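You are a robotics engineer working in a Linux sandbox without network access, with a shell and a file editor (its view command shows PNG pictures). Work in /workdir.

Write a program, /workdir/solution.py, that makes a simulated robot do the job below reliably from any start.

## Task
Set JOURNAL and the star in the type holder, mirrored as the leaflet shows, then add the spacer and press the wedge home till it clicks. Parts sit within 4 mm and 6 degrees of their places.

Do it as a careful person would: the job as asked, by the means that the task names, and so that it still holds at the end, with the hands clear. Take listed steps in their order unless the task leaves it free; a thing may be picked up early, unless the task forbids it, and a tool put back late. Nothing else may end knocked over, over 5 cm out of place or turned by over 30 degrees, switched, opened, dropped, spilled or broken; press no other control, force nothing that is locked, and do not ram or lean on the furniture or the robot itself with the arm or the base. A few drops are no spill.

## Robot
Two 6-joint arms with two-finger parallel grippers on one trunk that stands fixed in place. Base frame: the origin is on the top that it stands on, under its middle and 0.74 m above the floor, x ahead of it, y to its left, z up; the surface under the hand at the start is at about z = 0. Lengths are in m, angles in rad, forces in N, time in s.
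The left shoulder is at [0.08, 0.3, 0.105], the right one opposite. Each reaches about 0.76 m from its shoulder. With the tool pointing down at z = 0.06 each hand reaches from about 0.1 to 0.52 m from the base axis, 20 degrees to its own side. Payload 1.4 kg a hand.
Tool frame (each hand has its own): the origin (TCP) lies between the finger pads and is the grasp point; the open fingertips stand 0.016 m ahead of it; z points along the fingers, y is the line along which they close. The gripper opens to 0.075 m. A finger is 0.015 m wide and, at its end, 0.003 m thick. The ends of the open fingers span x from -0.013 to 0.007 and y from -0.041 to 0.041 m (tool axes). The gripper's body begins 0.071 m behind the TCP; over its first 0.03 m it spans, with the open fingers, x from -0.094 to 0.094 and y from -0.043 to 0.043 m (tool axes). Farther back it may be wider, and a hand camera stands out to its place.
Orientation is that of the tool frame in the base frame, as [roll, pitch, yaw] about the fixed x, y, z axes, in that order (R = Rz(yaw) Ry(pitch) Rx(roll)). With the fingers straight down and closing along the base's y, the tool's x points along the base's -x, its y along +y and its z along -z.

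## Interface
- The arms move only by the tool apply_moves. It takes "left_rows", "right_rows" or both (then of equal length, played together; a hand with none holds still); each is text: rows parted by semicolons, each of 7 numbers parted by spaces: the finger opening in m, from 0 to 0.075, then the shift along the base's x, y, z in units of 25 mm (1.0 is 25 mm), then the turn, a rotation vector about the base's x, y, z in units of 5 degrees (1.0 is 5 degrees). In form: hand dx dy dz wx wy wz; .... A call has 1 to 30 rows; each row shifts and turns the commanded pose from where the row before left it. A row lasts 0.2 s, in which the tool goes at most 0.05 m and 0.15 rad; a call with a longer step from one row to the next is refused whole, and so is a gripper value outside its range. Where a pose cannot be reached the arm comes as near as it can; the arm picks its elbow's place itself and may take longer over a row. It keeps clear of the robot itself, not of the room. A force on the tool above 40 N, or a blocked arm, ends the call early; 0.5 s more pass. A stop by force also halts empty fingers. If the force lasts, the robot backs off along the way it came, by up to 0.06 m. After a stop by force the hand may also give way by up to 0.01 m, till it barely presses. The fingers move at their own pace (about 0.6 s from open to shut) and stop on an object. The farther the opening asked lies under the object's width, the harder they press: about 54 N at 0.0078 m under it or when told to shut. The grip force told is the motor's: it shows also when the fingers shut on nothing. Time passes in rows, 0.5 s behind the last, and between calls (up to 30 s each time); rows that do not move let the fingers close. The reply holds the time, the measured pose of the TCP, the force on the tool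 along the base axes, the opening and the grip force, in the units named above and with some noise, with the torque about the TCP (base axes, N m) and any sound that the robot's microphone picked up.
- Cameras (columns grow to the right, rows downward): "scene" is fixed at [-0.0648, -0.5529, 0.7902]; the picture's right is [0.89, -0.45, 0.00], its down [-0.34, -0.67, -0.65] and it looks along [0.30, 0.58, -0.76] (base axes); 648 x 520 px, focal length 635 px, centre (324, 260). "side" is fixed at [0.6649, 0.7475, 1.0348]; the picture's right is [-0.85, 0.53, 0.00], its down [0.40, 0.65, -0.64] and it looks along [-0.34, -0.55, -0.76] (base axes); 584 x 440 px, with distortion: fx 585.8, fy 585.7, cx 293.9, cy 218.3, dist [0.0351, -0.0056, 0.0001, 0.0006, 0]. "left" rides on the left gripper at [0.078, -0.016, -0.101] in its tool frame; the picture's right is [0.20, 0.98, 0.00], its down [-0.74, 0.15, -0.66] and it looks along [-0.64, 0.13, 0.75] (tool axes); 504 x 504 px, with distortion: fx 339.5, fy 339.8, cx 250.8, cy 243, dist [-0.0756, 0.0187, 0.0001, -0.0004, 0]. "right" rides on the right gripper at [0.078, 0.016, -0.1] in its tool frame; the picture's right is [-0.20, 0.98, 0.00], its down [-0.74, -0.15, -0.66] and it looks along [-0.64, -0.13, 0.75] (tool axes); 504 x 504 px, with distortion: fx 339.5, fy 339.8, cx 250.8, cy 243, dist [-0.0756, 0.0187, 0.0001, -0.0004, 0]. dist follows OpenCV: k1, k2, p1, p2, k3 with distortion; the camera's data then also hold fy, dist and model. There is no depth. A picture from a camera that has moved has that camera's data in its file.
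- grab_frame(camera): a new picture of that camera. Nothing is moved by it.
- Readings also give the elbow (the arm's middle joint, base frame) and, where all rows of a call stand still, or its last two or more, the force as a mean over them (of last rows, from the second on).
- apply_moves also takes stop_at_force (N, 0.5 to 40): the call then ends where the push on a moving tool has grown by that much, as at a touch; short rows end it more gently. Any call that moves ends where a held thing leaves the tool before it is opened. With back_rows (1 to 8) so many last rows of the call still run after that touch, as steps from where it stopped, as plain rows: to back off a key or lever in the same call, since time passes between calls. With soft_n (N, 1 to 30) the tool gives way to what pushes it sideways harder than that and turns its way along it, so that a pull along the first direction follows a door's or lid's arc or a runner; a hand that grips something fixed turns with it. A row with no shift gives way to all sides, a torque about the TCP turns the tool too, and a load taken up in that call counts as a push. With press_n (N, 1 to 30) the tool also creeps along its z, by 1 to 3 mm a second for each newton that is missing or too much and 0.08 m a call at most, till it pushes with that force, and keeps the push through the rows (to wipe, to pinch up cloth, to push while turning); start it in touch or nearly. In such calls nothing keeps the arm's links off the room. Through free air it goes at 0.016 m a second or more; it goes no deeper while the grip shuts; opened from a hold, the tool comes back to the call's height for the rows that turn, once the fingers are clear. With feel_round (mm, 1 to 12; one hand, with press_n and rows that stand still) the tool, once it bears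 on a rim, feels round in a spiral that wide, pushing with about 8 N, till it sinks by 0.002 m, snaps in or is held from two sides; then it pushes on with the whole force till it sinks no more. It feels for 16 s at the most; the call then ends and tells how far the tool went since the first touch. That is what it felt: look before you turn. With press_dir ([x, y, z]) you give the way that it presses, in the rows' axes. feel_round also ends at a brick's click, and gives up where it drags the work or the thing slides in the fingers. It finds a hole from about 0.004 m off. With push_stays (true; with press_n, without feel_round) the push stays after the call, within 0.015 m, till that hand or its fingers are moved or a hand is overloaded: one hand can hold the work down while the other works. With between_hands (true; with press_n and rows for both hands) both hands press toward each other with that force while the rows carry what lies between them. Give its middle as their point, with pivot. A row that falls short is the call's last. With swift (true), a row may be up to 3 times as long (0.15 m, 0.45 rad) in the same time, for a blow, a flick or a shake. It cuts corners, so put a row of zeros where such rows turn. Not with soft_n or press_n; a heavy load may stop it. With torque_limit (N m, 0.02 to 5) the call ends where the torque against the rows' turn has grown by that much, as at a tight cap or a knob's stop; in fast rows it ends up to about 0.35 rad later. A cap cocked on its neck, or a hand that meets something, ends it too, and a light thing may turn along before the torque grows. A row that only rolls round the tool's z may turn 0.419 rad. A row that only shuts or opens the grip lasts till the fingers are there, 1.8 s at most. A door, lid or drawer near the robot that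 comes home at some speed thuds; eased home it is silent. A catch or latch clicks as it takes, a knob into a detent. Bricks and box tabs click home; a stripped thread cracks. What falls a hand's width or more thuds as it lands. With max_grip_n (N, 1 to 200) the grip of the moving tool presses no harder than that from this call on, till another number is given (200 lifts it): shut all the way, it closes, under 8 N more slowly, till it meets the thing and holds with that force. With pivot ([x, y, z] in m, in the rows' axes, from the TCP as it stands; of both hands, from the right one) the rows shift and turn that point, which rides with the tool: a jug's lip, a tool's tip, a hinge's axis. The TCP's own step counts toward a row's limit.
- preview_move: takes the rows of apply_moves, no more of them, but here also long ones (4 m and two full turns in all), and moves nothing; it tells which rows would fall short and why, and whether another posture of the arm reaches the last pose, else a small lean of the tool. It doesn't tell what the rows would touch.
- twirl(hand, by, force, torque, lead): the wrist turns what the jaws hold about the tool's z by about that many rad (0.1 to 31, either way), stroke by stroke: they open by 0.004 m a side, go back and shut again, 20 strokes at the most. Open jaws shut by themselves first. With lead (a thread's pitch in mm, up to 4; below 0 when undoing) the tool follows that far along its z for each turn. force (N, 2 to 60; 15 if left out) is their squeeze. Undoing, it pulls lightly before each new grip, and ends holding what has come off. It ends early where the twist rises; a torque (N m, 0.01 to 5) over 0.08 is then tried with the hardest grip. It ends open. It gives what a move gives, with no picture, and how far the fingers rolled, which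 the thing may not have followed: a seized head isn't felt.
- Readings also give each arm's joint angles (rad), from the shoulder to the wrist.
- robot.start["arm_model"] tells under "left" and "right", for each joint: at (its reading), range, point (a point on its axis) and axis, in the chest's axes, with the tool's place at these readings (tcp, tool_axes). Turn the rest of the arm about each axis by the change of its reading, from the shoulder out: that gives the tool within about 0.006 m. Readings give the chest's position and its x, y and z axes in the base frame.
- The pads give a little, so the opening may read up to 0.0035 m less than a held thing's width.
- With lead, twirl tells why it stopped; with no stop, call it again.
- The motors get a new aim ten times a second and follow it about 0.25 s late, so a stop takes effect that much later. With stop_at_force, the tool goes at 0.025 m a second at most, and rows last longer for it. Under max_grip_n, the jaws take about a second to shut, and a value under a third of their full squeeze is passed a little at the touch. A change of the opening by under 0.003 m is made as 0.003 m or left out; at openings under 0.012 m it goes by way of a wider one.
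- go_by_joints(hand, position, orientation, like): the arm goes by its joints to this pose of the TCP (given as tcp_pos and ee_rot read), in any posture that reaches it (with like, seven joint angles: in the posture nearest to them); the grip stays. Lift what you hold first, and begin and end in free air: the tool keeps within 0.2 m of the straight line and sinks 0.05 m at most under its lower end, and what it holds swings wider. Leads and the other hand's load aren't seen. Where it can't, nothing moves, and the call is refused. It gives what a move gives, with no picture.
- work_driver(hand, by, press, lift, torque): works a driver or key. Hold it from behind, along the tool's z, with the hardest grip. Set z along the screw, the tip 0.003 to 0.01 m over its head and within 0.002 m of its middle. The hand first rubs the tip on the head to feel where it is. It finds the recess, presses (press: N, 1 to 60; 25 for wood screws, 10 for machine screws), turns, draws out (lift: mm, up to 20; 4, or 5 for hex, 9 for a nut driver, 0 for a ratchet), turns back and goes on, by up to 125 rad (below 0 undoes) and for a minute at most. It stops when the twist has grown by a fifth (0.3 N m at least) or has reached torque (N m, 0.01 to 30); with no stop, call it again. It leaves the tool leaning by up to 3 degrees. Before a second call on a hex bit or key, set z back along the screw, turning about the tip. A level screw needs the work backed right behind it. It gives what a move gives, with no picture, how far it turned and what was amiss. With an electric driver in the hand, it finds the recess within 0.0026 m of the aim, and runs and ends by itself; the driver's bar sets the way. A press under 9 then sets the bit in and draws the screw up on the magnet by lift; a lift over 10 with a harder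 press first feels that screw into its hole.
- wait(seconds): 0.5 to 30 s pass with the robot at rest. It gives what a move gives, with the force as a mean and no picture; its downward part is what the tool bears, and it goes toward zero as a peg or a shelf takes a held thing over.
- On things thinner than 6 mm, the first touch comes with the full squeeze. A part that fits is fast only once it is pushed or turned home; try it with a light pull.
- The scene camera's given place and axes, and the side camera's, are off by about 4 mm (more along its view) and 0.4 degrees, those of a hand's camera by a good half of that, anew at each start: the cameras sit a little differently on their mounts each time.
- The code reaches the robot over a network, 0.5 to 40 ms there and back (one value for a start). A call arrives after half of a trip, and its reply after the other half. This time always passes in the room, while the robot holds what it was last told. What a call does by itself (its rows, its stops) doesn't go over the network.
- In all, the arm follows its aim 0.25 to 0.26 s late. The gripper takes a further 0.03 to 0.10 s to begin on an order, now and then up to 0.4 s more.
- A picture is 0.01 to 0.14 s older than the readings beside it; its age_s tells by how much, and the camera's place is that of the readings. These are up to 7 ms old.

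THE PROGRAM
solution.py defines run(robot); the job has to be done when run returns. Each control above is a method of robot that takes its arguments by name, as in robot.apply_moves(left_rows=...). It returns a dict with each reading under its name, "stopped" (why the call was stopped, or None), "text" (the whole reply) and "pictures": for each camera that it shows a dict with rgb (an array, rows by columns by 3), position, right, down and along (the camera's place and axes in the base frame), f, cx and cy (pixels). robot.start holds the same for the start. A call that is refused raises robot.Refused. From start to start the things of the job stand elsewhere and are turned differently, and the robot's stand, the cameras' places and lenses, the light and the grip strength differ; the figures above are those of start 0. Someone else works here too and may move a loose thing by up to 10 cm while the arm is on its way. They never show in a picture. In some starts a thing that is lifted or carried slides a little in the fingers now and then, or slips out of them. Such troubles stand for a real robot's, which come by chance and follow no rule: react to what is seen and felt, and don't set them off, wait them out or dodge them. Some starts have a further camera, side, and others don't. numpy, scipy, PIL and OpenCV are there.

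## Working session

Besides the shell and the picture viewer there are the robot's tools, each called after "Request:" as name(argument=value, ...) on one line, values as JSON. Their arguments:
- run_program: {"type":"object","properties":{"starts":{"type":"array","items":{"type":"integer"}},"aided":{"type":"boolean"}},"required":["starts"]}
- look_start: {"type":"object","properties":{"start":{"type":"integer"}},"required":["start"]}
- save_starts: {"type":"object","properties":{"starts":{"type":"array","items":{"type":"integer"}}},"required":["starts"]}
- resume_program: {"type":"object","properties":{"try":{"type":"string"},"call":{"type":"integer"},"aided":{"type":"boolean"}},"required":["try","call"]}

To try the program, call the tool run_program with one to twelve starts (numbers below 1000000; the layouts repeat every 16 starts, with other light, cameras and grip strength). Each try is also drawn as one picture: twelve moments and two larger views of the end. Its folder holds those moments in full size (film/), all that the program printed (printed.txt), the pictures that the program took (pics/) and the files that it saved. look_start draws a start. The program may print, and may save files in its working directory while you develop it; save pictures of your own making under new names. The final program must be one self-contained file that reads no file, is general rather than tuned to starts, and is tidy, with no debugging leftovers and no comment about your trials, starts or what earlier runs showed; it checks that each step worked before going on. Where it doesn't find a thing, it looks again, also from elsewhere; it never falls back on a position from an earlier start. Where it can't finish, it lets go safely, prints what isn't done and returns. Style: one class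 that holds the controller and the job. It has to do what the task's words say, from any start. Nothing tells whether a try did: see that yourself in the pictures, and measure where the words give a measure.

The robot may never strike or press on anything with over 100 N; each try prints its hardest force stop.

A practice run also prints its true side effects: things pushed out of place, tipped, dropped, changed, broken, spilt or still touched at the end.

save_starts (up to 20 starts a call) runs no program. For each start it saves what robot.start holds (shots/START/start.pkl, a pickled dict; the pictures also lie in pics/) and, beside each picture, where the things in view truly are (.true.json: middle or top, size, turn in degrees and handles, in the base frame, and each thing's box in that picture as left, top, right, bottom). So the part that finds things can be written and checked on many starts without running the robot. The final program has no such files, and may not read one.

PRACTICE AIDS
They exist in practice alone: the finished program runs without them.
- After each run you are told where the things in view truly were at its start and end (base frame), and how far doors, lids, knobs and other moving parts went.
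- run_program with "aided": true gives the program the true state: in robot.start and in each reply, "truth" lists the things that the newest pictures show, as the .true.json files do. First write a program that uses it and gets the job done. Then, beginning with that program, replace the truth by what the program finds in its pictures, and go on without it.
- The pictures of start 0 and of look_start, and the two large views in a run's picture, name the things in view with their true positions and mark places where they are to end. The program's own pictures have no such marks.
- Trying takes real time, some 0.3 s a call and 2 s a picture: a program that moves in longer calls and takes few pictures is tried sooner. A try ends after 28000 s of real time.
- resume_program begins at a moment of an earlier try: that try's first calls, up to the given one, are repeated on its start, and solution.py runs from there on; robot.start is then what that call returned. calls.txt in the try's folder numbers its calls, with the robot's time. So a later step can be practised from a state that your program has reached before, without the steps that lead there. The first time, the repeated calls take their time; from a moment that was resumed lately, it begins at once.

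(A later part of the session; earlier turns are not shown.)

```bash
cd /workdir && cat src/b_find.py src/c_arm.py
```

```text
def find_blobs(view):
    """Patches of a part's colour and size, each with the spot on the table where the part would stand."""
    found = []
    for colour, smallest, largest in (("brass", 130, 3500), ("red", 150, 1600), ("grey", 130, 1000)):
        mask = cv2.morphologyEx(np.uint8(view.colours[colour]), cv2.MORPH_CLOSE, np.ones((5, 5), np.uint8))
        mask = cv2.morphologyEx(mask, cv2.MORPH_OPEN, np.ones((3, 3), np.uint8))
        for outline in cv2.findContours(mask, cv2.RETR_EXTERNAL, cv2.CHAIN_APPROX_NONE)[0]:
            if len(outline) < 12:
                continue
            patch = cv2.drawContours(np.zeros_like(mask), [outline], 0, 1, cv2.FILLED)
            moments = cv2.moments(patch, True)
            middle = np.array([moments["m10"], moments["m01"]]) / moments["m00"]
            sight = ray(view.picture, middle)
            direction = view.camera[:3, :3] @ sight
            distance = (view.camera[2, 3] - 16 * MM) / max(-direction[2], 1e-3)
            area = moments["m00"] * sight[2] ** 3 * (distance / view.picture["f"] / MM) ** 2
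            if direction[2] > -0.3 or not smallest < area < largest:
                continue
            rim = cv2.dilate(patch, np.ones((11, 11), np.uint8)) > cv2.dilate(patch, np.ones((5, 5), np.uint8))
            found.append(SimpleNamespace(
                colour=colour, patch=patch, middle=middle, distance=distance,
                spot=view.camera[:3, 3] + distance * direction, whole=view.free[rim].mean() > 0.9,
                on_mat=view.colours["mat"][rim].sum() > 0.5 * view.free[rim].sum()))
    return found


def read_face(view, spot, names):
    """The likeness, name and pose of the letters that may stand upright near the spot, likeliest first."""
    pixel, radius, height = 0.7 * MM, 32, SIZES["J"][2] * MM
    steps = np.arange(-radius, radius + 1) * pixel
    grid = np.stack(np.meshgrid(steps, steps, [height / 2]), -1)[:, :, 0]
    brightness = np.sqrt(view.image[..., 0] + view.image[..., 1])
    faces, matches = {name: glyph_picture(name, pixel) for name in names}, {name: [] for name in names}
    for heading in np.arange(0, 360, 6) * DEG:
        frame = pose(turn(2, heading), spot + [0, 0, height / 2 - 16 * MM])
        patch = sample(brightness, project(view.picture, carry(inverse(view.camera) @ frame, grid)))
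        for name, face in faces.items():
            _, likeness, _, corner = cv2.minMaxLoc(cv2.matchTemplate(patch, face, cv2.TM_CCOEFF_NORMED))
            middle = corner + (np.array(face.shape[::-1]) - 1) / 2 - radius
            matches[name].append((likeness, name, frame @ shift(*middle * pixel)))
    peaks = [ring[i] for ring in matches.values() for i in range(-1, len(ring) - 1)
             if ring[i - 1][0] < ring[i][0] >= ring[i + 1][0]]
    return sorted(peaks, key=lambda match: -match[0])


def sight_spread(place, across, along, tilt, swivel, up):
    """The covariance of a pose in the camera's frame, from its spread across and along the line of sight
    and from that of its tilt and of its turn about up."""
    sight, up = place[:3, :3].T @ place[:3, 3], place[:3, :3].T @ up
    covariance = np.diag([across] * 3 + [tilt] * 3) ** 2
    covariance[:3, :3] += np.outer(sight, sight) * along ** 2
    covariance[3:, 3:] += np.outer(up, up) * swivel ** 2
    return covariance


def match_outline(view, blob, name, model):
    """The overlap with the blob and the pose for each way in which the part may lie there, best first."""
    left, top, width, height = cv2.boundingRect(blob.patch) + np.array([-30, -30, 60, 60])
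    patch = cv2.copyMakeBorder(blob.patch, *[30] * 4, cv2.BORDER_CONSTANT)[top + 30:, left + 30:][:height, :width]
    from_table, matches = inverse(view.camera), []
    for resting in restings():
        rest = np.abs(resting[2]) @ model.half
        shape = model.hull @ resting.T
        if name == "spacer":
            shape = shape[shape[:, 2] > 0]
        options = []
        for heading in np.arange(0, 90, 7.5) * DEG:
            frame = pose(turn(2, heading), blob.spot + [0, 0, rest - 16 * MM])
            for _ in range(2):
                outline = cv2.convexHull(np.float32(project(view.picture, carry(from_table @ frame, shape))))[:, 0]
                moments = cv2.moments(outline)
                miss = blob.middle - np.array([moments["m10"], moments["m01"]]) / moments["m00"]
                direction = view.camera[:3, :3] @ ray(view.picture, project(view.picture, (from_table @ frame)[:3, 3]) + miss)
                frame[:3, 3] += view.camera[:3, 3] - frame[:3, 3] + direction * (frame[2, 3] - view.camera[2, 3]) / direction[2]
            drawn = cv2.fillConvexPoly(np.zeros_like(patch), np.int32((outline + miss - (left, top)) * 8), 1, shift=3)
            options.append(((drawn & patch).sum() / (drawn | patch).sum(), name, frame @ pose(resting)))
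        matches.append(max(options, key=lambda entry: entry[0]))
    return sorted(matches, key=lambda entry: -entry[0])


# -------------------------------------------------------------------------------------------- arms

def read_tool(reply, hand):
    return pose(Rotation.from_euler("xyz", reply[f"{hand}_ee_rot"]).as_matrix(), reply[f"{hand}_tcp_pos"])


def arm_geometry(start, hand):
    """An arm's sizes: it swings about z, three joints pitch it, one tilts the hand and one rolls it."""
    model, moving = start["arm_model"][hand], [0, 1, 3, 4, 5, 6]
    chest = UP * start["chest position"][2]
    joints, points = np.array(model["at"])[moving], np.array(model["point"])[moving] + chest
    arm = SimpleNamespace(limits=np.array(model["range"])[moving].T, sign=np.sign(model["axis"][0][2]),
                          base=points[0] * [1, 1, 0], offset=np.zeros(3))
    flat = (points - arm.base) @ turn(2, arm.sign * joints[0]) * [1, 0, 1]
    links = np.diff(flat[1:5], axis=0)
    arm.shoulder = flat[1]
    arm.lengths = np.r_[length(links[:2]), links[2] @ turn(1, joints[1:4].sum()) @ UP]
    arm.bend = joints[1] + joints[2] - np.arctan2(links[1, 0], links[1, 2])
    arm.offset = carry(inverse(forward(arm, joints)), model["tcp"] + chest)
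    return arm


def skeleton(arm, joints):
    """The shoulder, the elbow and the two wrist joints."""
    pitches = np.cumsum(joints[..., 1:4], -1) - [0, arm.bend, 0]
    links = np.stack([np.sin(pitches), 0 * pitches, np.cos(pitches)], -1) * arm.lengths[:, None]
    flat = arm.shoulder + np.tri(4, 3, -1) @ links
    return flat @ turn(2, -arm.sign * joints[..., 0]) + arm.base


def forward(arm, joints):
    rotation = (turn(2, arm.sign * joints[..., 0]) @ turn(1, joints[..., 1:4].sum(-1))
                @ turn(0, arm.sign * (joints[..., 4] - np.pi / 2)) @ turn(2, arm.sign * joints[..., 5]))
    return pose(rotation, skeleton(arm, joints)[..., 3, :] + rotation @ arm.offset)


def solve(arm, tool):
    """The joints for poses of the tool, whatever their limits; NaN where the arm is too short."""
    wrist = tool[..., :3, 3] - tool[..., :3, :3] @ arm.offset - arm.base
    swing = np.arctan2(wrist[..., 1], wrist[..., 0])
    rotation = turn(2, -swing) @ tool[..., :3, :3]
    pitch = np.arctan2(rotation[..., 0, 2], rotation[..., 2, 2]) % (2 * np.pi)
    tilt, roll = -np.arcsin(rotation[..., 1, 2].clip(-1, 1)), np.arctan2(rotation[..., 1, 0], rotation[..., 1, 1])
    upper, fore, last = arm.lengths
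    out = length(wrist[..., :2]) - arm.shoulder[0] - last * np.sin(pitch)
    up = wrist[..., 2] - arm.shoulder[2] - last * np.cos(pitch)
    cosine = (out ** 2 + up ** 2 - upper ** 2 - fore ** 2) / (2 * upper * fore)
    elbow = np.arccos(np.where(np.abs(cosine) < 1, cosine, np.nan))
    shoulder = np.arctan2(out, up) - np.arctan2(fore * np.sin(elbow), upper + fore * cosine)
    return np.stack([arm.sign * swing, shoulder, elbow + arm.bend, pitch - shoulder - elbow - arm.bend,
                     np.pi / 2 + arm.sign * tilt, arm.sign * roll], -1)


def leeway(arm, joints):
    """The angle left to the nearest joint limit, to a straight elbow or to a wrist above the base."""
    limits = np.minimum(joints - arm.limits[0], arm.limits[1] - joints).min(-1)
    wrist = length((skeleton(arm, joints)[..., 3, :] - arm.base)[..., :2])
    return np.nan_to_num(np.min([limits, (joints[..., 2] - arm.bend - 0.2) / 2, (wrist - 0.08) * 4], 0), nan=-1)


def give(arm, joints, errors):
    """How far the joints truly stand from their readings."""
    pitches = np.cumsum(joints[..., 1:4], -1) - [0, arm.bend, 0]
    tilt, roll = arm.sign * (joints[..., 4] - np.pi / 2), arm.sign * joints[..., 5]
    tilted = turn(1, pitches[..., 2]) @ turn(0, tilt)
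    lever = tilted @ turn(2, roll) @ [0.08, 0, 0.55]
    torque = np.cross(lever, -UP)
    pitching = np.cumsum((np.sin(pitches) * [7.5, 4.7, 0.8])[..., ::-1], -1)[..., ::-1] + lever[..., :1]
    wrist = arm.sign * np.einsum("...i,...ij->...j", torque, tilted[..., ::2])
    weight = np.concatenate([0 * lever[..., :1], pitching, wrist], -1)
    return errors[..., OFFSET] + errors[..., SAG] * weight + errors[..., BACKLASH] * arm.slack + errors[..., DRIFT]


def on_base(arm, errors):
    return shift(*arm.base) @ twist(errors[..., BASE]) @ shift(*-arm.base)


def true_tool(arm, joints, errors):
    return on_base(arm, errors) @ forward(arm, joints + give(arm, joints, errors))


def link_balls(arm, joints):
    """Balls (x, y, z, radius) along the upper arm, the forearm and the wrist."""
    places = np.r_[0:2:0.2, 2, 2.5, 3]
    shares = np.stack([np.interp(places, range(4), one) for one in np.eye(4)], 1)
    middles = shares @ skeleton(arm, joints)
    radii = np.where(np.abs(places - 1) < 0.3, 0.055, 0.04)
    return np.concatenate([middles, np.broadcast_to(radii[:, None], middles.shape[:-1] + (1,))], -1)


def joint_path(arm, *stops):
    """A dense path through joint poses that keeps the tool's height from sagging or bulging between them."""
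    legs = []
    for start, end in zip(stops, stops[1:]):
        plain = np.linspace(start, end, int(np.abs(end - start).max() / 0.04) + 2)
        tools = forward(arm, plain)
        tools[:, 2, 3] = np.linspace(tools[0, 2, 3], tools[-1, 2, 3], len(tools))
        level = solve(arm, tools)
        legs.append(level if leeway(arm, level).min() > min(0, leeway(arm, plain).min() - 0.01) else plain)
    return np.concatenate(legs)


def timed(arm, path, stride):
    """One joint pose for each row along the path, easing in and out, and one more row to come to rest."""
    tools = forward(arm, path)
    steps = difference(tools[1:], tools[:-1])
    effort = np.max([length(steps[:, :3]) / stride, length(steps[:, 3:]) / min(0.12, 5 * stride),
                     np.abs(np.diff(path, axis=0)).max(1) / 0.16], 0)
    done = np.r_[0, np.cumsum(effort + 1e-9)]
    pace = np.r_[0.5, np.ones(int(done[-1])), 0.5, 0]
    return np.stack([np.interp(np.cumsum(pace) / pace.sum() * done[-1], done, joint) for joint in path.T], 1)


def row_text(opening, tool, before):
    step = difference(tool, before) / spread(25, 25, 25, 5, 5, 5)
    return " ".join(f"{value:.5f}" for value in (opening, *step))
```

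```bash
cd /workdir && sed -n 1,380p src/d_class.py
```

```text
# --------------------------------------------------------------------------------------------- job

class Typesetter:
    """Controls both arms and does the job. A step that goes wrong raises RuntimeError and is tried anew."""

    def __init__(self, robot):
        self.robot, self.reply = robot, robot.start
        self.random = np.random.default_rng(0)
        self.models = {name: part_model(name) for name in SIZES} | {"holder": holder_model()}
        self.arms = {hand: arm_geometry(robot.start, hand) for hand in HANDS}
        self.cameras = [camera for camera in robot.start["pictures"] if camera not in HANDS]
        self.things, self.leaflet, self.hints, self.viewpoints, self.holder_lost = {}, None, [], [], True
        sizes = [ARM_ERRORS.shape[1]] * len(HANDS) + [6] * len(self.models)
        ends = np.cumsum(sizes)
        self.slots = {name: np.arange(end - size, end) for name, size, end in zip([*HANDS, *self.models], sizes, ends)}
        self.state, self.covariance = np.zeros(ends[-1]), np.zeros((ends[-1], ends[-1]))
        for hand, arm in self.arms.items():
            tool, slot = read_tool(robot.start, hand), self.slots[hand]
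            self.state[slot], self.covariance[slot, slot] = ARM_ERRORS[0], ARM_ERRORS[1] ** 2
            arm.mount = inverse(tool) @ camera_of(robot.start["pictures"][hand])
            arm.joints, arm.slack, arm.opening, arm.parked = solve(arm, tool), np.zeros(6), WIDE_OPEN, None
            arm.barred = np.full((1, 6), 9.0)
            self.restart(hand)

    # ---- what is known

    def locate(self, name, state=None):
        """The pose of the table, of a hand's tool or of a thing, for the filter's state or several others."""
        state = self.state if state is None else state
        if name == "table":
            return np.eye(4)
        if name in HANDS:
            return true_tool(self.arms[name], self.arms[name].joints, state[..., self.slots[name]])
        thing = self.things[name]
        return self.locate(thing.parent, state) @ nudged(thing.anchor, state[..., self.slots[name]])

    def relative(self, name, parent):
        return inverse(self.locate(parent)) @ self.locate(name)

    def camera(self, hand, state):
        return self.locate(hand, state) @ self.arms[hand].mount @ twist(state[..., self.slots[hand][MOUNT]])

    def on(self, *parents):
        return [name for name in SIZES if name in self.things and self.things[name].parent in parents]

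    def put(self, name, parent, anchor, deviations):
        """Starts anew on a thing that rests at this pose in its parent's frame."""
        slot = self.slots[name]
        self.things[name] = SimpleNamespace(parent=parent, anchor=anchor)
        self.state[slot] = self.covariance[slot] = self.covariance[:, slot] = 0
        self.loosen(name, deviations)

    def loosen(self, name, deviations):
        self.covariance[self.slots[name], self.slots[name]] += deviations ** 2

    def put_on_table(self, name, place, doubt):
        place = squared(place, 2)
        place[2, 3] = np.abs(place[2, :3]) @ self.models[name].half
        self.put(name, "table", place, spread(doubt, doubt, 0.1, 0.2, 0.2, doubt))

    def expect(self, hand, name):
        """The pose of a thing in the hand's camera, and how it changes with the filter's state."""
        states = self.state + 1e-6 * np.eye(len(self.state) + 1, len(self.state), -1)
        poses = inverse(self.camera(hand, states)) @ self.locate(name, states)
        return poses[0], untwist(inverse(poses[0]) @ poses[1:]).T / 1e-6

    def fuse(self, view, name, fit):
        """Takes in a fitted pose; one that lies far from what was expected counts for less."""
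        floor = (0.15 * MM, 0.012, 0.8 * DEG) if name in SIZES else (0.15 * MM, 0.003, 0.15 * DEG)
        noise, before = fit.covariance + sight_spread(fit.pose, *floor, 0, UP), self.state
        for _ in range(2):
            expected, jacobian = self.expect(view.hand, name)
            surprise = untwist(inverse(expected) @ fit.measured) + jacobian @ (self.state - before)
            own = jacobian @ self.covariance @ jacobian.T
            oddness = surprise @ np.linalg.solve(own + noise, surprise)
            total = own + noise * max(1, oddness / 15)
            gain = np.linalg.solve(total, jacobian @ self.covariance).T
            self.state = before + gain @ surprise
        self.covariance -= gain @ total @ gain.T
        self.covariance = (self.covariance + self.covariance.T) / 2
        return oddness

    def note_tool(self, hand, tool):
        """Takes in a new reading of the tool's pose; what was learnt of the posture fades with the way gone."""
        arm, drift = self.arms[hand], self.slots[hand][DRIFT]
        joints = solve(arm, tool)
        if np.isnan(joints).any():
            joints = np.delete(self.reply[f"{hand}_joint angles"], 2)
        kept = np.exp(-length(joints - arm.joints) / 0.6)
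        arm.slack, arm.joints = np.clip(arm.slack + (joints - arm.joints) / (0.12 * DEG), -1, 1), joints
        self.state[drift] *= kept
        self.covariance[drift] *= kept
        self.covariance[:, drift] *= kept
        self.covariance[drift, drift] += (1 - kept ** 2) * ARM_ERRORS[1, DRIFT] ** 2

    # ---- room to move

    def reach(self, hand, tools, margin=0.04):
        """The joints that bring the true tool to these poses; NaN where they come too near a limit."""
        arm, errors = self.arms[hand], self.state[self.slots[hand]]
        true = solve(arm, inverse(on_base(arm, errors)) @ tools)
        joints = true - give(arm, true - errors[OFFSET], errors)
        allowed = (leeway(arm, joints) > margin) & (length(joints[..., None, :] - arm.barred).min(-1) > 0.15)
        return np.where(allowed[..., None], joints, np.nan)

    def balls(self, hand, joints, opening, load=()):
        """Balls for the arm's links and then for the hand and its load, at each of these joint poses."""
        arm, errors = self.arms[hand], self.state[self.slots[hand]]
        own = np.r_[hand_balls(opening, np.sign(arm.mount[1, 3])), np.c_[np.reshape(load, (-1, 3)), np.zeros(len(load))]]
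        middles = carry(true_tool(arm, joints, errors), own[:, :3])
        radii = np.broadcast_to(own[:, 3:], middles.shape[:-1] + (1,))
        return link_balls(arm, joints + give(arm, joints, errors)), np.concatenate([middles, radii], -1)

    def robot_balls(self, hand, resting=True):
        """Balls for the pole, both bases and each arm but the one named, parked or as it stands."""
        balls = [POLE] + [[(*arm.base[:2], z, 0.047) for z in (0.03, 0.07, 0.11)] for arm in self.arms.values()]
        for other, arm in self.arms.items():
            if other != hand:
                joints = arm.parked if resting and arm.parked is not None else arm.joints
                balls += self.balls(other, joints, WIDE_OPEN)
        return np.concatenate(balls)

    def leaflet_boxes(self):
        if self.leaflet is None:
            return []
        half = np.array([LEAFLET_SIZE[0], 0.01, LEAFLET_SIZE[1]]) / 2
        return [(self.leaflet @ pose(turn(0, -LEAFLET_LEAN)) @ shift(0, half[1], half[2]), half),
                (self.leaflet @ shift(0, 0.14, 0.08), np.array([half[0], 0.06, 0.08]))]

    def holder_boxes(self):
        if "holder" not in self.things:
            return []
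        return [(self.locate("holder") @ shift(*middle), half) for middle, half in np.array(HOLDER_BLOCKS) * MM]

    def low_boxes(self, without=None):
        """The poses and half sizes of what stands on the table."""
        plates = [(shift(*arm.base), np.array([0.036, 0.1, 0.02])) for arm in self.arms.values()]
        parts = [(self.locate(name), self.models[name].half) for name in self.on("table", "holder") if name != without]
        return plates + parts + self.holder_boxes()

    def clearance(self, hand, joints, opening, without=None, load=(), floor=0.0):
        """The room left at each of these joint poses, to the things and to the robot itself."""
        links, own = self.balls(hand, joints, opening, load)
        gaps = (own[..., 2] - own[..., 3]).min(1) - floor
        for frame, half in self.low_boxes(without):
            near = box_distance(own[:, ::9, :3], frame, half).min(1) < 0.12
            gaps[near] = np.minimum(gaps[near], (box_distance(own[near, :, :3], frame, half) - own[0, :, 3]).min(1))
        moving, fixed = np.concatenate([links[:, 4:], own], 1), self.robot_balls(hand)
        for frame, half in self.leaflet_boxes():
            gaps = np.minimum(gaps, (box_distance(moving[..., :3], frame, half) - moving[..., 3]).min(1) - 20 * MM)
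        fixed = fixed[(fixed[:, 3] > 0) & (fixed[:, 2] < 0.55)]
        apart = (cdist(moving[..., :3].reshape(-1, 3), fixed[:, :3]) - fixed[:, 3]).min(1).reshape(len(joints), -1)
        body, upper_arm = own[:, -30:, None], links[:, None, :5]
        folded = length(body[..., :3] - upper_arm[..., :3]) - body[..., 3] - upper_arm[..., 3]
        return np.array([gaps, np.minimum((apart - moving[..., 3]).min(1), folded.min((1, 2))) - 5 * MM])

    # ---- motion

    def restart(self, hand):
        arm = self.arms[hand]
        arm.aim, arm.command, arm.lead, arm.bias = arm.joints, forward(arm, arm.joints), np.zeros(6), np.zeros(6)

    def send(self, hand, path, opening=None, **options):
        """Plays one row for each joint pose and leads each joint by its friction."""
        arm = self.arms[hand]
        arm.opening = arm.opening if opening is None else opening
        for first in range(0, len(path), 30):
            rows, aim, lead, command = [], arm.aim, arm.lead, arm.command
            for joints in path[first:first + 30]:
                aim, lead, before = joints, np.clip(lead + 2 * (joints - aim), -FRICTION, FRICTION), command
                command = forward(arm, aim + lead + arm.bias)
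                rows.append(row_text(arm.opening, command, before))
            self.reply = self.robot.apply_moves(**{f"{hand}_rows": ";".join(rows)}, **options)
            arm.aim, arm.lead, arm.command = aim, lead, command
            self.note_tool(hand, read_tool(self.reply, hand))
            stopped = self.reply["stopped"]
            if "out of reach" in self.reply["text"]:
                stopped, arm.barred = "a pose was out of reach", np.r_[arm.barred, path[-1:]]
            if stopped:
                self.restart(hand)
            self.check_hold(hand)
            if stopped:
                raise RuntimeError(f"the {hand} arm stopped: {stopped}")

    def check_hold(self, hand):
        for name in self.on(hand):
            if self.reply[f"{hand}_grip_width"] < self.width(name, self.relative(hand, name)) - 5.5 * MM:
                self.lose(name)
                raise RuntimeError("it slipped out")

    def lose(self, name):
        self.hints.insert(0, SimpleNamespace(colour=COLOURS[name], spot=self.locate(name)[:3, 3]))
        del self.things[name]

    def rest(self, hand):
        """Accepts where the arm has come to rest in free air, so that the next move starts from there."""
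        arm = self.arms[hand]
        offset = arm.aim + arm.lead + arm.bias - arm.joints
        arm.lead = np.clip(offset - arm.bias, -FRICTION, FRICTION)
        arm.aim, arm.bias = arm.joints, offset - arm.lead

    def glide(self, hand, joints, stride=0.012):
        """A short move with no regard to what is in the way."""
        arm = self.arms[hand]
        if np.isnan(joints).any():
            raise RuntimeError(f"the {hand} arm can't reach the pose")
        self.send(hand, timed(arm, joint_path(arm, arm.aim, joints), stride))
        self.rest(hand)

    def settle(self, hand, tool, tolerance, tries=3):
        """Glides to a pose in free air and trims it till the fingertips are within the tolerance."""
        for _ in range(tries):
            self.glide(hand, self.reach(hand, tool, 0.0))
            if self.miss(hand, tool) < tolerance:
                break

    def miss(self, hand, tool):
        error = difference(tool @ shift(*FINGERTIP), self.locate(hand) @ shift(*FINGERTIP))
        return length(error * [1, 1, 0.5, 0.025, 0.025, 0.025])

    def travel(self, hand, goal, opening=None, onward=()):
        """Parks the other arm and goes to the joint pose."""
        for other, arm in self.arms.items():
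            if other != hand and arm.parked is not None and np.abs(arm.aim - arm.parked).max() > 0.1:
                self.follow(other, arm.parked, WIDE_OPEN)
        self.follow(hand, goal, opening, onward)

    def follow(self, hand, goal, opening, onward=()):
        path = timed(self.arms[hand], self.route(hand, goal, opening, onward), 0.028 if self.on(hand) else 0.04)
        self.send(hand, path, None if self.on(hand) else opening)
        self.rest(hand)

    def above(self, hand, tool, height):
        """The joints for a pose this high above the given one, or somewhat less where a limit is in the way."""
        joints = self.reach(hand, pose(position=np.outer(np.linspace(1, 0.5, 6), height * UP)) @ tool, 0.0)
        return joints[np.isnan(joints[:, 0]).argmin()]

    def hover(self, hand, tool, opening=None):
        """Travels to above the pose, if the arm can come down from there with some play."""
        around = pose(position=np.array([(1, 0, 0), (0, 1, 0), (-1, 0, 0), (0, -1, 0)]) * 5 * MM) @ tool
        onward = [joints for joints in self.reach(hand, around, 0.02) if not np.isnan(joints).any()]
        self.travel(hand, self.above(hand, tool, HOVER), opening, onward)

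    def route(self, hand, goal, opening, onward):
        """The shortest free way found to the joint pose, from which the arm can also go on through further ones."""
        arm, start = self.arms[hand], self.arms[hand].aim
        if np.isnan(goal).any():
            raise RuntimeError(f"the {hand} arm can't reach the pose")
        load = [point for name in self.on(hand)
                for point in carry(self.relative(name, hand), corners(self.models[name].half))]
        width = self.reply[f"{hand}_grip_width"] if load else max(arm.opening, opening or 0)

        def room(path):
            return self.clearance(hand, path, width, load=load, floor=30 * MM).min()

        needed, refusals, detours = min(12 * MM, room(np.array([start, goal])) - 2 * MM), 0, [[]]
        for _ in range(150):
            shares = np.sort(self.random.uniform(-0.1, 1.1, self.random.integers(1, 3)).clip(0, 1))
            stops = start + shares[:, None] * (goal - start)
            inward = np.r_[0, 1, 1, 1, 1, 0] * (self.folded(hand, 0) - stops)
            detours.append(list(stops + self.random.uniform(0, 1) * (inward + self.random.normal(0, 0.2, 6))))
        for stops in sorted(detours, key=lambda stops: length(np.diff([start, *stops, goal], axis=0)).sum()):
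            if stops and leeway(arm, np.array(stops)).min() < 0.04:
                continue
            path = joint_path(arm, start, *stops, goal)
            if leeway(arm, path).min() > min(0.02, leeway(arm, start) - 0.01) and room(path) >= needed:
                samples = [*path[np.linspace(1, len(path) - 1, min(len(path) - 1, 26)).astype(int)], *onward]
                _, short = self.preview(hand, samples, width)
                if not short:
                    return path
                refusals += 1
                if short[0] >= len(samples) - len(onward) or len(samples) - len(onward) in short or refusals > 8:
                    break
        arm.barred = np.r_[arm.barred, [goal]]
        raise RuntimeError(f"the {hand} arm finds no free way")

    def preview(self, hand, path, opening):
        """What the robot itself says against rows along the path, and the numbers of those that fall short."""
        tools = [self.arms[hand].command, *forward(self.arms[hand], np.array(path))]
        rows = ";".join(row_text(opening, tool, before) for before, tool in zip(tools, tools[1:]))
        text = self.robot.preview_move(**{f"{hand}_rows": rows})["text"]
        short = re.search(r"fall short: row ([\d, ]+)", text)
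        return text, [int(number) for number in short.group(1).split(",")] if short else []

    def meets_body(self, hand, tool):
        """Whether the robot's own body is in the way of this pose or of the one above it; if so, bars it."""
        arm = self.arms[hand]
        for joints in self.reach(hand, np.array([tool, shift(z=HOVER) @ tool]), 0.0):
            if np.isnan(joints).any():
                return True
            text, _ = self.preview(hand, [joints], 0.045)
            if "robot's body" in text and "no clear posture" in text:
                arm.barred = np.r_[arm.barred, [joints]]
                return True
        return False

    def folded(self, hand, swing):
        """Joints that draw the hand in above the table, swung outward by this angle."""
        arm = self.arms[hand]
        heading = swing * np.sign(arm.base[1])
        return solve(arm, pose(pointing(heading, 15 * DEG), arm.base + turn(2, heading) @ [0.2, 0, 0.16]))

    def rise(self, hand, height=HOVER):
        self.glide(hand, self.above(hand, self.locate(hand), height))

    def lower(self, hand, tool):
        self.glide(hand, self.reach(hand, tool, 0.0), 0.004)

    def set_fingers(self, hand, opening):
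        self.send(hand, [self.arms[hand].aim] * 2, opening)

    # ---- seeing

    def snap(self, camera):
        """A new picture with its camera's true pose, its colours and masks that leave the robot out."""
        picture = self.robot.grab_frame(camera=camera)["pictures"][camera]
        view = SimpleNamespace(picture=picture, image=np.float32(picture["rgb"]), camera=camera_of(picture),
                               hand=camera, solids=[])
        gripper, view.depth = np.zeros(view.image.shape[:2], np.uint8), np.full(view.image.shape[:2], 9, "f4")
        if camera in HANDS:
            view.camera = self.camera(camera, self.state)
            tool = inverse(view.camera) @ self.locate(camera)
            for hull in hand_hulls(self.reply[f"{camera}_grip_width"]):
                view.solids.append((tool, faces_of(hull)))
                cv2.fillConvexPoly(gripper, cv2.convexHull(np.int32(project(picture, carry(tool, hull)))), 1)
        balls = self.robot_balls(camera, resting=False)
        middles = carry(inverse(view.camera), balls[:, :3])
        for middle, radius in sorted(zip(middles, balls[:, 3]), key=lambda ball: -ball[0][2]):
            if middle[2] > 0.06 and length(middle[:2]) < 1.4 * middle[2]:
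                size = (radius + (0 if camera in HANDS else 0.008)) * picture["f"] / middle[2]
                cv2.circle(view.depth, np.int32(project(picture, middle)), int(size), middle[2], cv2.FILLED)
        view.depth[:4] = view.depth[-4:] = view.depth[:, :4] = view.depth[:, -4:] = 0
        free = (view.depth > 8) & (cv2.dilate(gripper, np.ones((9, 9), np.uint8)) == 0)
        view.free, view.colours = np.float32(free), colour_classes(picture["rgb"], free)
        return view

    def fit(self, view, name, guess, covariance):
        """Fits a thing's edges near the guess, with all else that is known as what may hide them."""
        model, solids = self.models[name], list(view.solids)
        for other in self.things:
            frame = inverse(self.camera(view.hand, self.state)) @ self.locate(other)
            if other != name and length(frame[:3, 3] - guess[:3, 3]) < 0.2:
                solids += [(frame, faces) for faces in self.models[other].solids]
        solids += [(None, faces) for faces in model.solids]
        if name == "holder":
            model = with_handle(model, inverse(guess)[:3, 3])
        return fit_edges(view, model, guess, covariance, solids)

    def track(self, view, name, moved=np.zeros(6)):
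        """Refines a known thing that may have moved so much; False if it isn't there, None if it is out of sight."""
        slot, covariance = self.slots[name], self.covariance.copy()
        covariance[slot, slot] += moved ** 2
        guess, jacobian = self.expect(view.hand, name)
        doubt = 2 * jacobian @ covariance @ jacobian.T + np.diag(spread(0.3, 0.3, 0.3, 0.3, 0.3, 0.3) ** 2)
        fit = self.fit(view, name, guess, doubt)
        if fit is None or fit.share < 0.35:
            return None
        if fit.score < (0.45 if name == "spacer" else 0.55):
            return False
        self.covariance = covariance
        self.fuse(view, name, fit)
        view.camera = self.camera(view.hand, self.state)
        return True

    def calibrate_camera(self, hand):
        """Finds from the fingers' outlines how the camera sits on the hand."""
        for opening in (0.046, WIDE_OPEN):
            self.set_fingers(hand, opening)
            view = self.snap(hand)
            guess, jacobian = self.expect(hand, hand)
            doubt = 2 * jacobian @ self.covariance @ jacobian.T + np.diag(spread(0.3, 0.3, 0.3, 0.1, 0.1, 0.1) ** 2)
            fit = fit_edges(view, finger_model(self.reply[f"{hand}_grip_width"]), guess, doubt, tries=16)
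            if fit is not None and fit.score > 0.5:
                self.fuse(view, hand, fit)

    def look_at(self, point, distance, hands=HANDS):
        """Takes a picture of the point from a nearby pose, if it can from one that it hasn't used for it."""
        heading, lean, stretch = (grid.ravel() for grid in np.meshgrid(
```

```bash
cd /workdir && sed -n 381,749p src/d_class.py
```

```text
            np.arange(0, 360, 15) * DEG, np.arange(-45, 41, 12) * DEG, [1, 1.2, 1.5, 1.9]))
        used = np.array([eye for aim, eye in self.viewpoints if length(aim - point) < 0.04]).reshape(-1, 3)
        choices = []
        for hand in hands:
            arm, rotations = self.arms[hand], pointing(heading, lean)
            eyes = point - rotations @ (arm.mount[:3, :3] @ [0, -0.29, 0.96]) * (distance * stretch)[:, None]
            joints = self.reach(hand, pose(rotations, eyes - rotations @ arm.mount[:3, 3]), 0.08)
            usable = np.flatnonzero(~np.isnan(joints[:, 0]))
            if len(usable):
                usable = usable[self.clearance(hand, joints[usable], WIDE_OPEN, floor=30 * MM).min(0) > 25 * MM]
            costs = (0.5 * length(joints - arm.aim) + 3 * lean ** 2 + 5 * (stretch - 1)
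                     + 3 * np.exp(-(cdist(eyes, used) / 0.09) ** 2).sum(1))
            choices += [(costs[i], hand, joints[i], eyes[i]) for i in usable]
        for _, hand, joints, eye in sorted(choices, key=lambda choice: choice[0])[:12:3]:
            with contextlib.suppress(RuntimeError):
                self.travel(hand, joints, WIDE_OPEN)
                self.viewpoints.append((point, eye))
                return self.snap(hand)
        return None

    def overviews(self):
        """Pictures of the fixed cameras with the arms drawn in and swung two ways."""
        views = []
        for swing in (10 * DEG, 70 * DEG):
            for hand in HANDS:
                self.follow(hand, self.folded(hand, swing), WIDE_OPEN)
            views += [self.snap(camera) for camera in self.cameras]
        return views

    def strays(self, view):
        """Blobs on the open table that no known thing explains."""
        boxes = self.leaflet_boxes() + self.holder_boxes()
        solids = [faces_of(carry(frame, corners(half + 4 * MM))) for frame, half in boxes]
        solids += [faces_of(carry(self.locate(name), corners(self.models[name].half + 4 * MM))) for name in self.on(*SIZES, *HANDS, "table", "holder")]
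        return [blob for blob in find_blobs(view) if blob.on_mat and not any(
            hidden(blob.spot[None] - (blob.spot - view.camera[:3, 3]) * -0.1, view.camera[:3, 3], faces)[0] for faces in solids)]

    def identify(self, view, blob):
        """Tells which loose part the blob is and how it lies, and takes it into the filter."""
        names = [name for name in SIZES if COLOURS[name] == blob.colour and name not in self.on("holder", *HANDS)]
        if not names:
            return None
        matches = read_face(view, blob.spot, names) if blob.colour == "brass" else match_outline(
            view, blob, names[0], self.models[names[0]])
        fits = []
        for likeness, name, place in matches[:10]:
            if likeness > max(0.78, matches[0][0] - 0.07):
                guess = inverse(view.camera) @ place
                fit = self.fit(view, name, guess, sight_spread(guess, MM, 0.03, 2 * DEG, 3 * DEG, view.camera[2, :3]))
                if fit is not None and fit.score > 0.55:
                    fits.append((fit.score + 0.5 * likeness, name, place, fit))
        if not fits:
            return None
        _, name, place, fit = max(fits, key=lambda entry: entry[0])
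        self.put_on_table(name, place, 15)
        self.fuse(view, name, fit)
        view.camera = self.camera(view.hand, self.state)
        return name

    def take_in(self, view):
        """Identifies the strays in a hand's picture, and notes for a closer look those that it can't."""
        for blob in self.strays(view):
            if not (blob.whole and blob.distance < 0.33 and self.identify(view, blob)):
                self.hints.append(blob)

    def find_holder(self, views):
        guess, score = coarse_search(views, HOLDER_MARKS)
        self.put("holder", "table", guess, spread(8, 8, 0.05, 0.02, 0.02, 2))
        for hand in sorted(HANDS, key=lambda hand: -length(self.arms[hand].base - guess[:3, 3])):
            for _ in range(2):
                view = self.look_at(carry(self.locate("holder"), [0, 0.02, FLOOR]), 0.25, [hand])
                if view is None:
                    break
                guess = inverse(view.camera) @ coarse_search([view], HOLDER_MARKS)[0]
                fit = self.fit(view, "holder", guess, sight_spread(guess, 4 * MM, 0.04, 3 * DEG, 2 * DEG, view.camera[2, :3]))
                if fit is not None and fit.score > 0.5:
                    self.fuse(view, "holder", fit)
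                    self.holder_lost = False

    def survey(self):
        for hand, arm in self.arms.items():
            swing = arm.joints[0] * arm.sign * np.sign(arm.base[1])
            self.send(hand, timed(arm, joint_path(arm, arm.aim, self.folded(hand, swing)), 0.04))
            self.rest(hand)
            self.calibrate_camera(hand)
        views = self.overviews()
        for hand, arm in self.arms.items():
            arm.parked = arm.aim
        self.leaflet = coarse_search(views, LEAFLET_MARKS, 0.01)[0]
        self.find_holder(views)
        self.hints = [blob for view in views for blob in self.strays(view)]
        self.follow_hints(list(SIZES))

    def follow_hints(self, wanted):
        """Looks at the noted spots, the nearest first, till all the wanted parts are known."""
        looked = []
        while True:
            colours = {COLOURS[name] for name in wanted if name not in self.things}
            known = [self.locate(name)[:3, 3] for name in self.on("table")]
            spots = [hint.spot * [1, 1, 0] for hint in self.hints if hint.colour in colours]
            spots = [spot for spot in spots if all(length((place - spot)[:2]) > 0.022 for place in known)
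                     and sum(length(old - spot) < 0.03 for old in looked) < 2]
            if not spots:
                return
            here = looked[-1] if looked else spots[0]
            looked.append(min(spots, key=lambda spot: length(spot - here)
                              + sum(length(old - spot) < 0.03 for old in looked)))
            view = self.look_at(looked[-1] + 0.012 * UP, 0.21)
            if view is not None:
                self.take_in(view)

    def search(self, name):
        self.follow_hints([name])
        if name not in self.things:
            self.hints = [blob for view in self.overviews() for blob in self.strays(view)]
            self.follow_hints([name])
        if name not in self.things:
            raise RuntimeError(f"{name} isn't to be seen")

    # ---- planning

    def holding_costs(self, name, hand, tools, opening, exact=True):
        """What speaks against holding the part with the tool at these poses and coming down to them."""
        arm, shape, tools = self.arms[hand], tools.shape[:-2], tools.reshape(-1, 4, 4)
        costs = np.full(len(tools), np.inf)
        chosen = np.flatnonzero(tools[:, 2, 2] < -0.5)
        joints = self.reach(hand, np.stack([tools[chosen], shift(z=HOVER) @ tools[chosen]]))
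        margin = leeway(arm, joints).min(0)
        chosen, joints, margin = chosen[margin > 0], joints[:, margin > 0], margin[margin > 0]
        if len(chosen):
            outline = hand_balls(opening, np.sign(arm.mount[1, 3]))
            room = (tools[chosen, 2, :3] @ outline[:, :3].T - outline[:, 3]).min(1) + tools[chosen, 2, 3]
            free, to_robot = room > 2 * MM, np.ones(len(room))
            if exact and free.any():
                low, high = (self.clearance(hand, level[free], opening, name) for level in joints)
                room[free], to_robot[free] = np.minimum(low, high - [[8 * MM], [0]])
            lean = np.arccos(-tools[chosen, 2, 2].clip(-1, 1))
            awkward = ((lean / (30 * DEG)) ** 2 + 8 * (0.22 - margin).clip(0) + (6 - room / MM).clip(0) ** 2 / 10
                       + (40 - to_robot / MM).clip(0) ** 2 / 400)
            costs[chosen] = np.where(np.minimum(room, to_robot) > 2 * MM, awkward, np.inf)
        return costs.reshape(shape)

    def stages(self, name, rotations):
        """Poses on free parts of the table at which the part may be put down to be taken anew."""
        spots = np.array(list(itertools.product(np.arange(0.12, 0.5, 0.03), np.arange(-0.66, 0.67, 0.03), [0.015])))
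        room = np.min([box_distance(spots, *box) for box in self.low_boxes(name)]
                      + [box_distance(spots, *box) - 0.06 for box in self.leaflet_boxes()], 0)
        reach = np.array([np.abs(length(spots - arm.base) - 0.33) for arm in self.arms.values()])
        ways = length(spots - self.locate(name)[:3, 3]) + length(spots - self.locate("holder")[:3, 3])
        chosen = []
        for awkward in (reach.max(0), *reach):
            costs = 8 * awkward + ways + 30 * (0.08 - room).clip(0) + np.where(room > 0.04, 0, np.inf)
            for _ in range(3):
                chosen.append(spots[costs.argmin()])
                costs = costs + 10 * (length(spots - chosen[-1]) < 0.07)
        return np.array([pose(turn(2, heading) @ rotation, (*spot[:2], np.abs(rotation[2]) @ self.models[name].half))
                         for rotation in rotations for spot in np.unique(chosen, axis=0)
                         for heading in np.arange(0, 360, 30) * DEG])

    def plan(self, name):
        """The hand, the grasp and the target of the part's next move: its place, or a stage on the way."""
        model, place, holding = self.models[name], self.locate(name), self.things[name].parent
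        tools, weakness = grasps_of(model)

        def costs_at(places, exact=True, opening=2 * model.half.max() + 16 * MM):
            return np.stack([self.holding_costs(name, hand, places[:, None] @ tools, opening, exact)
                             for hand in HANDS], 1)

        if holding in HANDS:
            tools, weakness = np.r_[tools, [self.relative(holding, name)]], np.r_[weakness, 9]
            here = np.full((len(HANDS), len(tools)), np.inf)
            here[HANDS.index(holding), -1] = 0
        else:
            here = costs_at(place[None])[0] + weakness
        goals = place_of(name) @ twins_of(name)
        across = np.where(np.abs(tools[:, 1, 1]) > 0.9, 0, np.inf)
        there = costs_at(self.locate("holder") @ shift(z=MM) @ goals, opening=25 * MM) + across

        def best(onward, targets):
            """The cheapest first move that the robot's body allows, with its cost and its target's number."""
            while True:
                total = here + onward
                target, hand, grasp = np.unravel_index(total.argmin(), total.shape)
                similar = length(difference(tools, tools[grasp]) * [10, 10, 10, 1, 1, 1]) < 0.1
                if np.isfinite(total.min()) and holding not in HANDS and self.meets_body(HANDS[hand], place @ tools[grasp]):
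                    here[hand, similar] = np.inf
                elif np.isfinite(total.min()) and self.meets_body(HANDS[hand], targets[target] @ tools[grasp]):
                    onward[target, hand, similar] = np.inf
                else:
                    return total.min(), target, HANDS[hand], tools[grasp]

        direct_cost, goal, *grip = best(there, self.locate("holder") @ goals)
        direct = *grip, "holder", goals[goal]
        if direct_cost < 6:
            return direct
        level = squared(place, 2)[:3, :3]
        on_the_way = [level] * int(level[2, 2] < 0.9) + list(turn(1, [np.pi / 2, -np.pi / 2])) * int(level[2, 2] < -0.9)
        stages = self.stages(name, [np.eye(3), *on_the_way])
        via, checked, there = costs_at(stages, False), set(), there.min(0) + weakness
        while True:
            to_go = (via + there).min((1, 2))
            onward = (via + to_go[:, None, None]).min(0) + weakness + 3
            cost, stage, *grip = best(via + np.minimum(to_go, (via + onward).min((1, 2)))[:, None, None] + 1, stages)
            if cost >= direct_cost:
                if np.isinf(direct_cost):
                    raise RuntimeError("no grasp brings it to the holder")
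                return direct
            if stage in checked:
                return *grip, "table", stages[stage]
            checked.add(stage)
            via[stage] = costs_at(stages[stage][None])[0]

    # ---- handling

    def width(self, name, tool):
        """The part's width between fingers whose tool has this pose in the part's frame."""
        return 2 * self.models[name].half[np.abs(tool[:3, 1]).argmax()]

    def check_room(self, name, hand, tool, opening):
        joints = self.reach(hand, tool, 0.0)
        if np.isnan(joints).any() or self.clearance(hand, joints[None], opening, name).min() < -0.5 * MM:
            raise RuntimeError(f"the {hand} hand has no room")

    def pick(self, name, hand, grasp):
        width = self.width(name, grasp)

        def tool(height):
            return shift(z=height) @ self.locate(name) @ grasp

        self.hover(hand, tool(0), width + 18 * MM)
        for height, tolerance in ((HOVER, np.inf), (20 * MM, 2 * MM), (0, MM)):
            for _ in range(3):
                if height < HOVER:
                    self.settle(hand, tool(height), tolerance)
                view = self.snap(hand)
                if self.track(view, name) is False and not self.track(view, name, spread(6, 6, 1, 1, 1, 6)):
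                    self.lose(name)
                    self.take_in(view)
                    raise RuntimeError("it isn't where it was")
                if height == HOVER:
                    self.take_in(view)
                    self.check_room(name, hand, tool(0), width + 14 * MM)
                if self.miss(hand, tool(height)) < 1.5 * tolerance:
                    break
        held = squared(self.relative(name, hand), 1)
        held[1, 3] = 0
        self.set_fingers(hand, max(0, width - 9 * MM))
        if not -5 * MM < self.reply[f"{hand}_grip_width"] - width < 2 * MM:
            self.set_fingers(hand, width + 18 * MM)
            self.lose(name)
            raise RuntimeError("the fingers didn't close on it")
        self.put(name, hand, held, spread(0.8, 0.3, 0.8, 0.7, 2, 0.7))
        self.rise(hand)
        self.look_in_hand(name, hand)

    def look_in_hand(self, name, hand):
        """Takes a picture and refines the held part, which may have slid."""
        view = self.snap(hand)
        self.loosen(name, spread(0.3, 0.05, 0.3, 0.1, 0.7, 0.1))
        if not (self.track(view, name) or self.track(view, name, spread(4, 0.3, 4, 0.5, 12, 0.5))):
            raise RuntimeError("it isn't seen in the hand")
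        return view

    def look_at_line(self, view):
        """Refines the holder, which may have moved, and the last part in it."""
        self.loosen("holder", spread(0.2, 0.2, 0, 0, 0, 0.1))
        if not (self.track(view, "holder") or self.track(view, "holder", spread(6, 6, 0, 0, 0, 3))):
            self.holder_lost = True
            raise RuntimeError("the holder isn't where it was")
        for name in self.on("holder")[-1:]:
            self.loosen(name, spread(0.5, 0, 0, 0, 0, 0))
            self.track(view, name)

    def let_go(self, name, hand):
        self.set_fingers(hand, self.width(name, self.relative(hand, name)) + 10 * MM)

    def put_down(self, name, hand, place):
        def tool(height):
            return shift(z=height) @ place @ self.relative(hand, name)

        self.hover(hand, tool(0))
        self.take_in(self.look_in_hand(name, hand))
        if min(box_distance(place[:3, 3], *box) for box in self.low_boxes()) < 25 * MM:
            raise RuntimeError("the spot isn't free")
        self.settle(hand, tool(10 * MM), 1.5 * MM)
        self.lower(hand, tool(-MM))
        left = self.locate(name)
        self.let_go(name, hand)
        self.put_on_table(name, left, 3)
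        self.rise(hand)

    def steer(self, name, hand, goal, tolerance):
        """Brings the held part to this pose in the holder by sight, and tells how far off it still is."""
        for _ in range(4):
            self.settle(hand, self.locate("holder") @ goal @ self.relative(hand, name), tolerance[:2].min(), 2)
            self.look_at_line(self.look_in_hand(name, hand))
            error = difference(self.relative(name, "holder"), goal)
            if np.all(np.abs(error) < tolerance):
                break
        return error

    def insert(self, name, hand, place):
        """Lowers the part into the channel a little short of its place, then slides it up to the line."""
        entry = shift(-1.0 * MM if name == "wedge" else -4 * MM) @ place

        def tool(goal, height):
            return self.locate("holder") @ shift(z=height) @ goal @ self.relative(hand, name)

        self.hover(hand, tool(entry, 0))
        self.look_at_line(self.look_in_hand(name, hand))
        self.check_room(name, hand, tool(place, MM), 30 * MM)
        self.steer(name, hand, shift(z=28 * MM) @ entry, spread(2, 2, 3, 3, 3, 3))
        self.steer(name, hand, shift(z=12 * MM) @ entry, spread(1.5, 0.8, 2, 2, 2, 1.5))
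        self.lower(hand, tool(entry, 2 * MM))
        self.look_at_line(self.look_in_hand(name, hand))
        if name != "wedge":
            if self.relative(name, "holder")[2, 3] - place[2, 3] > 6 * MM:
                raise RuntimeError("it doesn't go into the channel")
            goal = shift(0.6 * MM if self.on("holder") else 0) @ place
            self.steer(name, hand, shift(z=2.5 * MM) @ goal, spread(0.8, 1.5, 2.5, 3, 3, 3))
            self.lower(hand, shift(z=place[2, 3] - self.relative(name, "holder")[2, 3]) @ self.locate(hand))
        left = self.relative(name, "holder")[:3, 3] * [1, 0, 1]
        self.let_go(name, hand)
        self.put(name, "holder", pose(place[:3, :3], left), spread(1.5, 0.5, 1.5, 2, 2, 2))
        self.rise(hand, 45 * MM)
        self.look_at_line(self.snap(hand))

    def is_set(self, name):
        if name not in self.on("holder"):
            return False
        errors = difference(self.relative(name, "holder"), place_of(name) @ twins_of(name))
        return np.any(np.all(np.abs(errors) < spread(3.5, 2, 9 if name == "wedge" else 3, 5, 5, 5), 1))

    def recover(self):
        """Lifts a hand that is still down among the things."""
        for hand in HANDS:
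            height = carry(self.locate(hand), FINGERTIP)[2]
            if height < HOVER:
                self.rise(hand, HOVER + 25 * MM - height)

    def set_part(self, name):
        for _ in range(14):
            try:
                if self.is_set(name):
                    return True
                self.recover()
                if self.holder_lost:
                    self.find_holder(self.overviews())
                if name not in self.things:
                    self.search(name)
                    continue
                hand, grasp, parent, place = self.plan(name)
                if name not in self.on(hand):
                    self.pick(name, hand, grasp)
                (self.insert if parent == "holder" else self.put_down)(name, hand, place)
            except (RuntimeError, self.robot.Refused) as trouble:
                print(f"{name}: {trouble}")
        return self.is_set(name)

    def work(self):
        self.survey()
        for name in SIZES:
            if not self.set_part(name):
                print(f"Not done: {name} isn't set.")
                break


def run(robot):
    Typesetter(robot).work()
```

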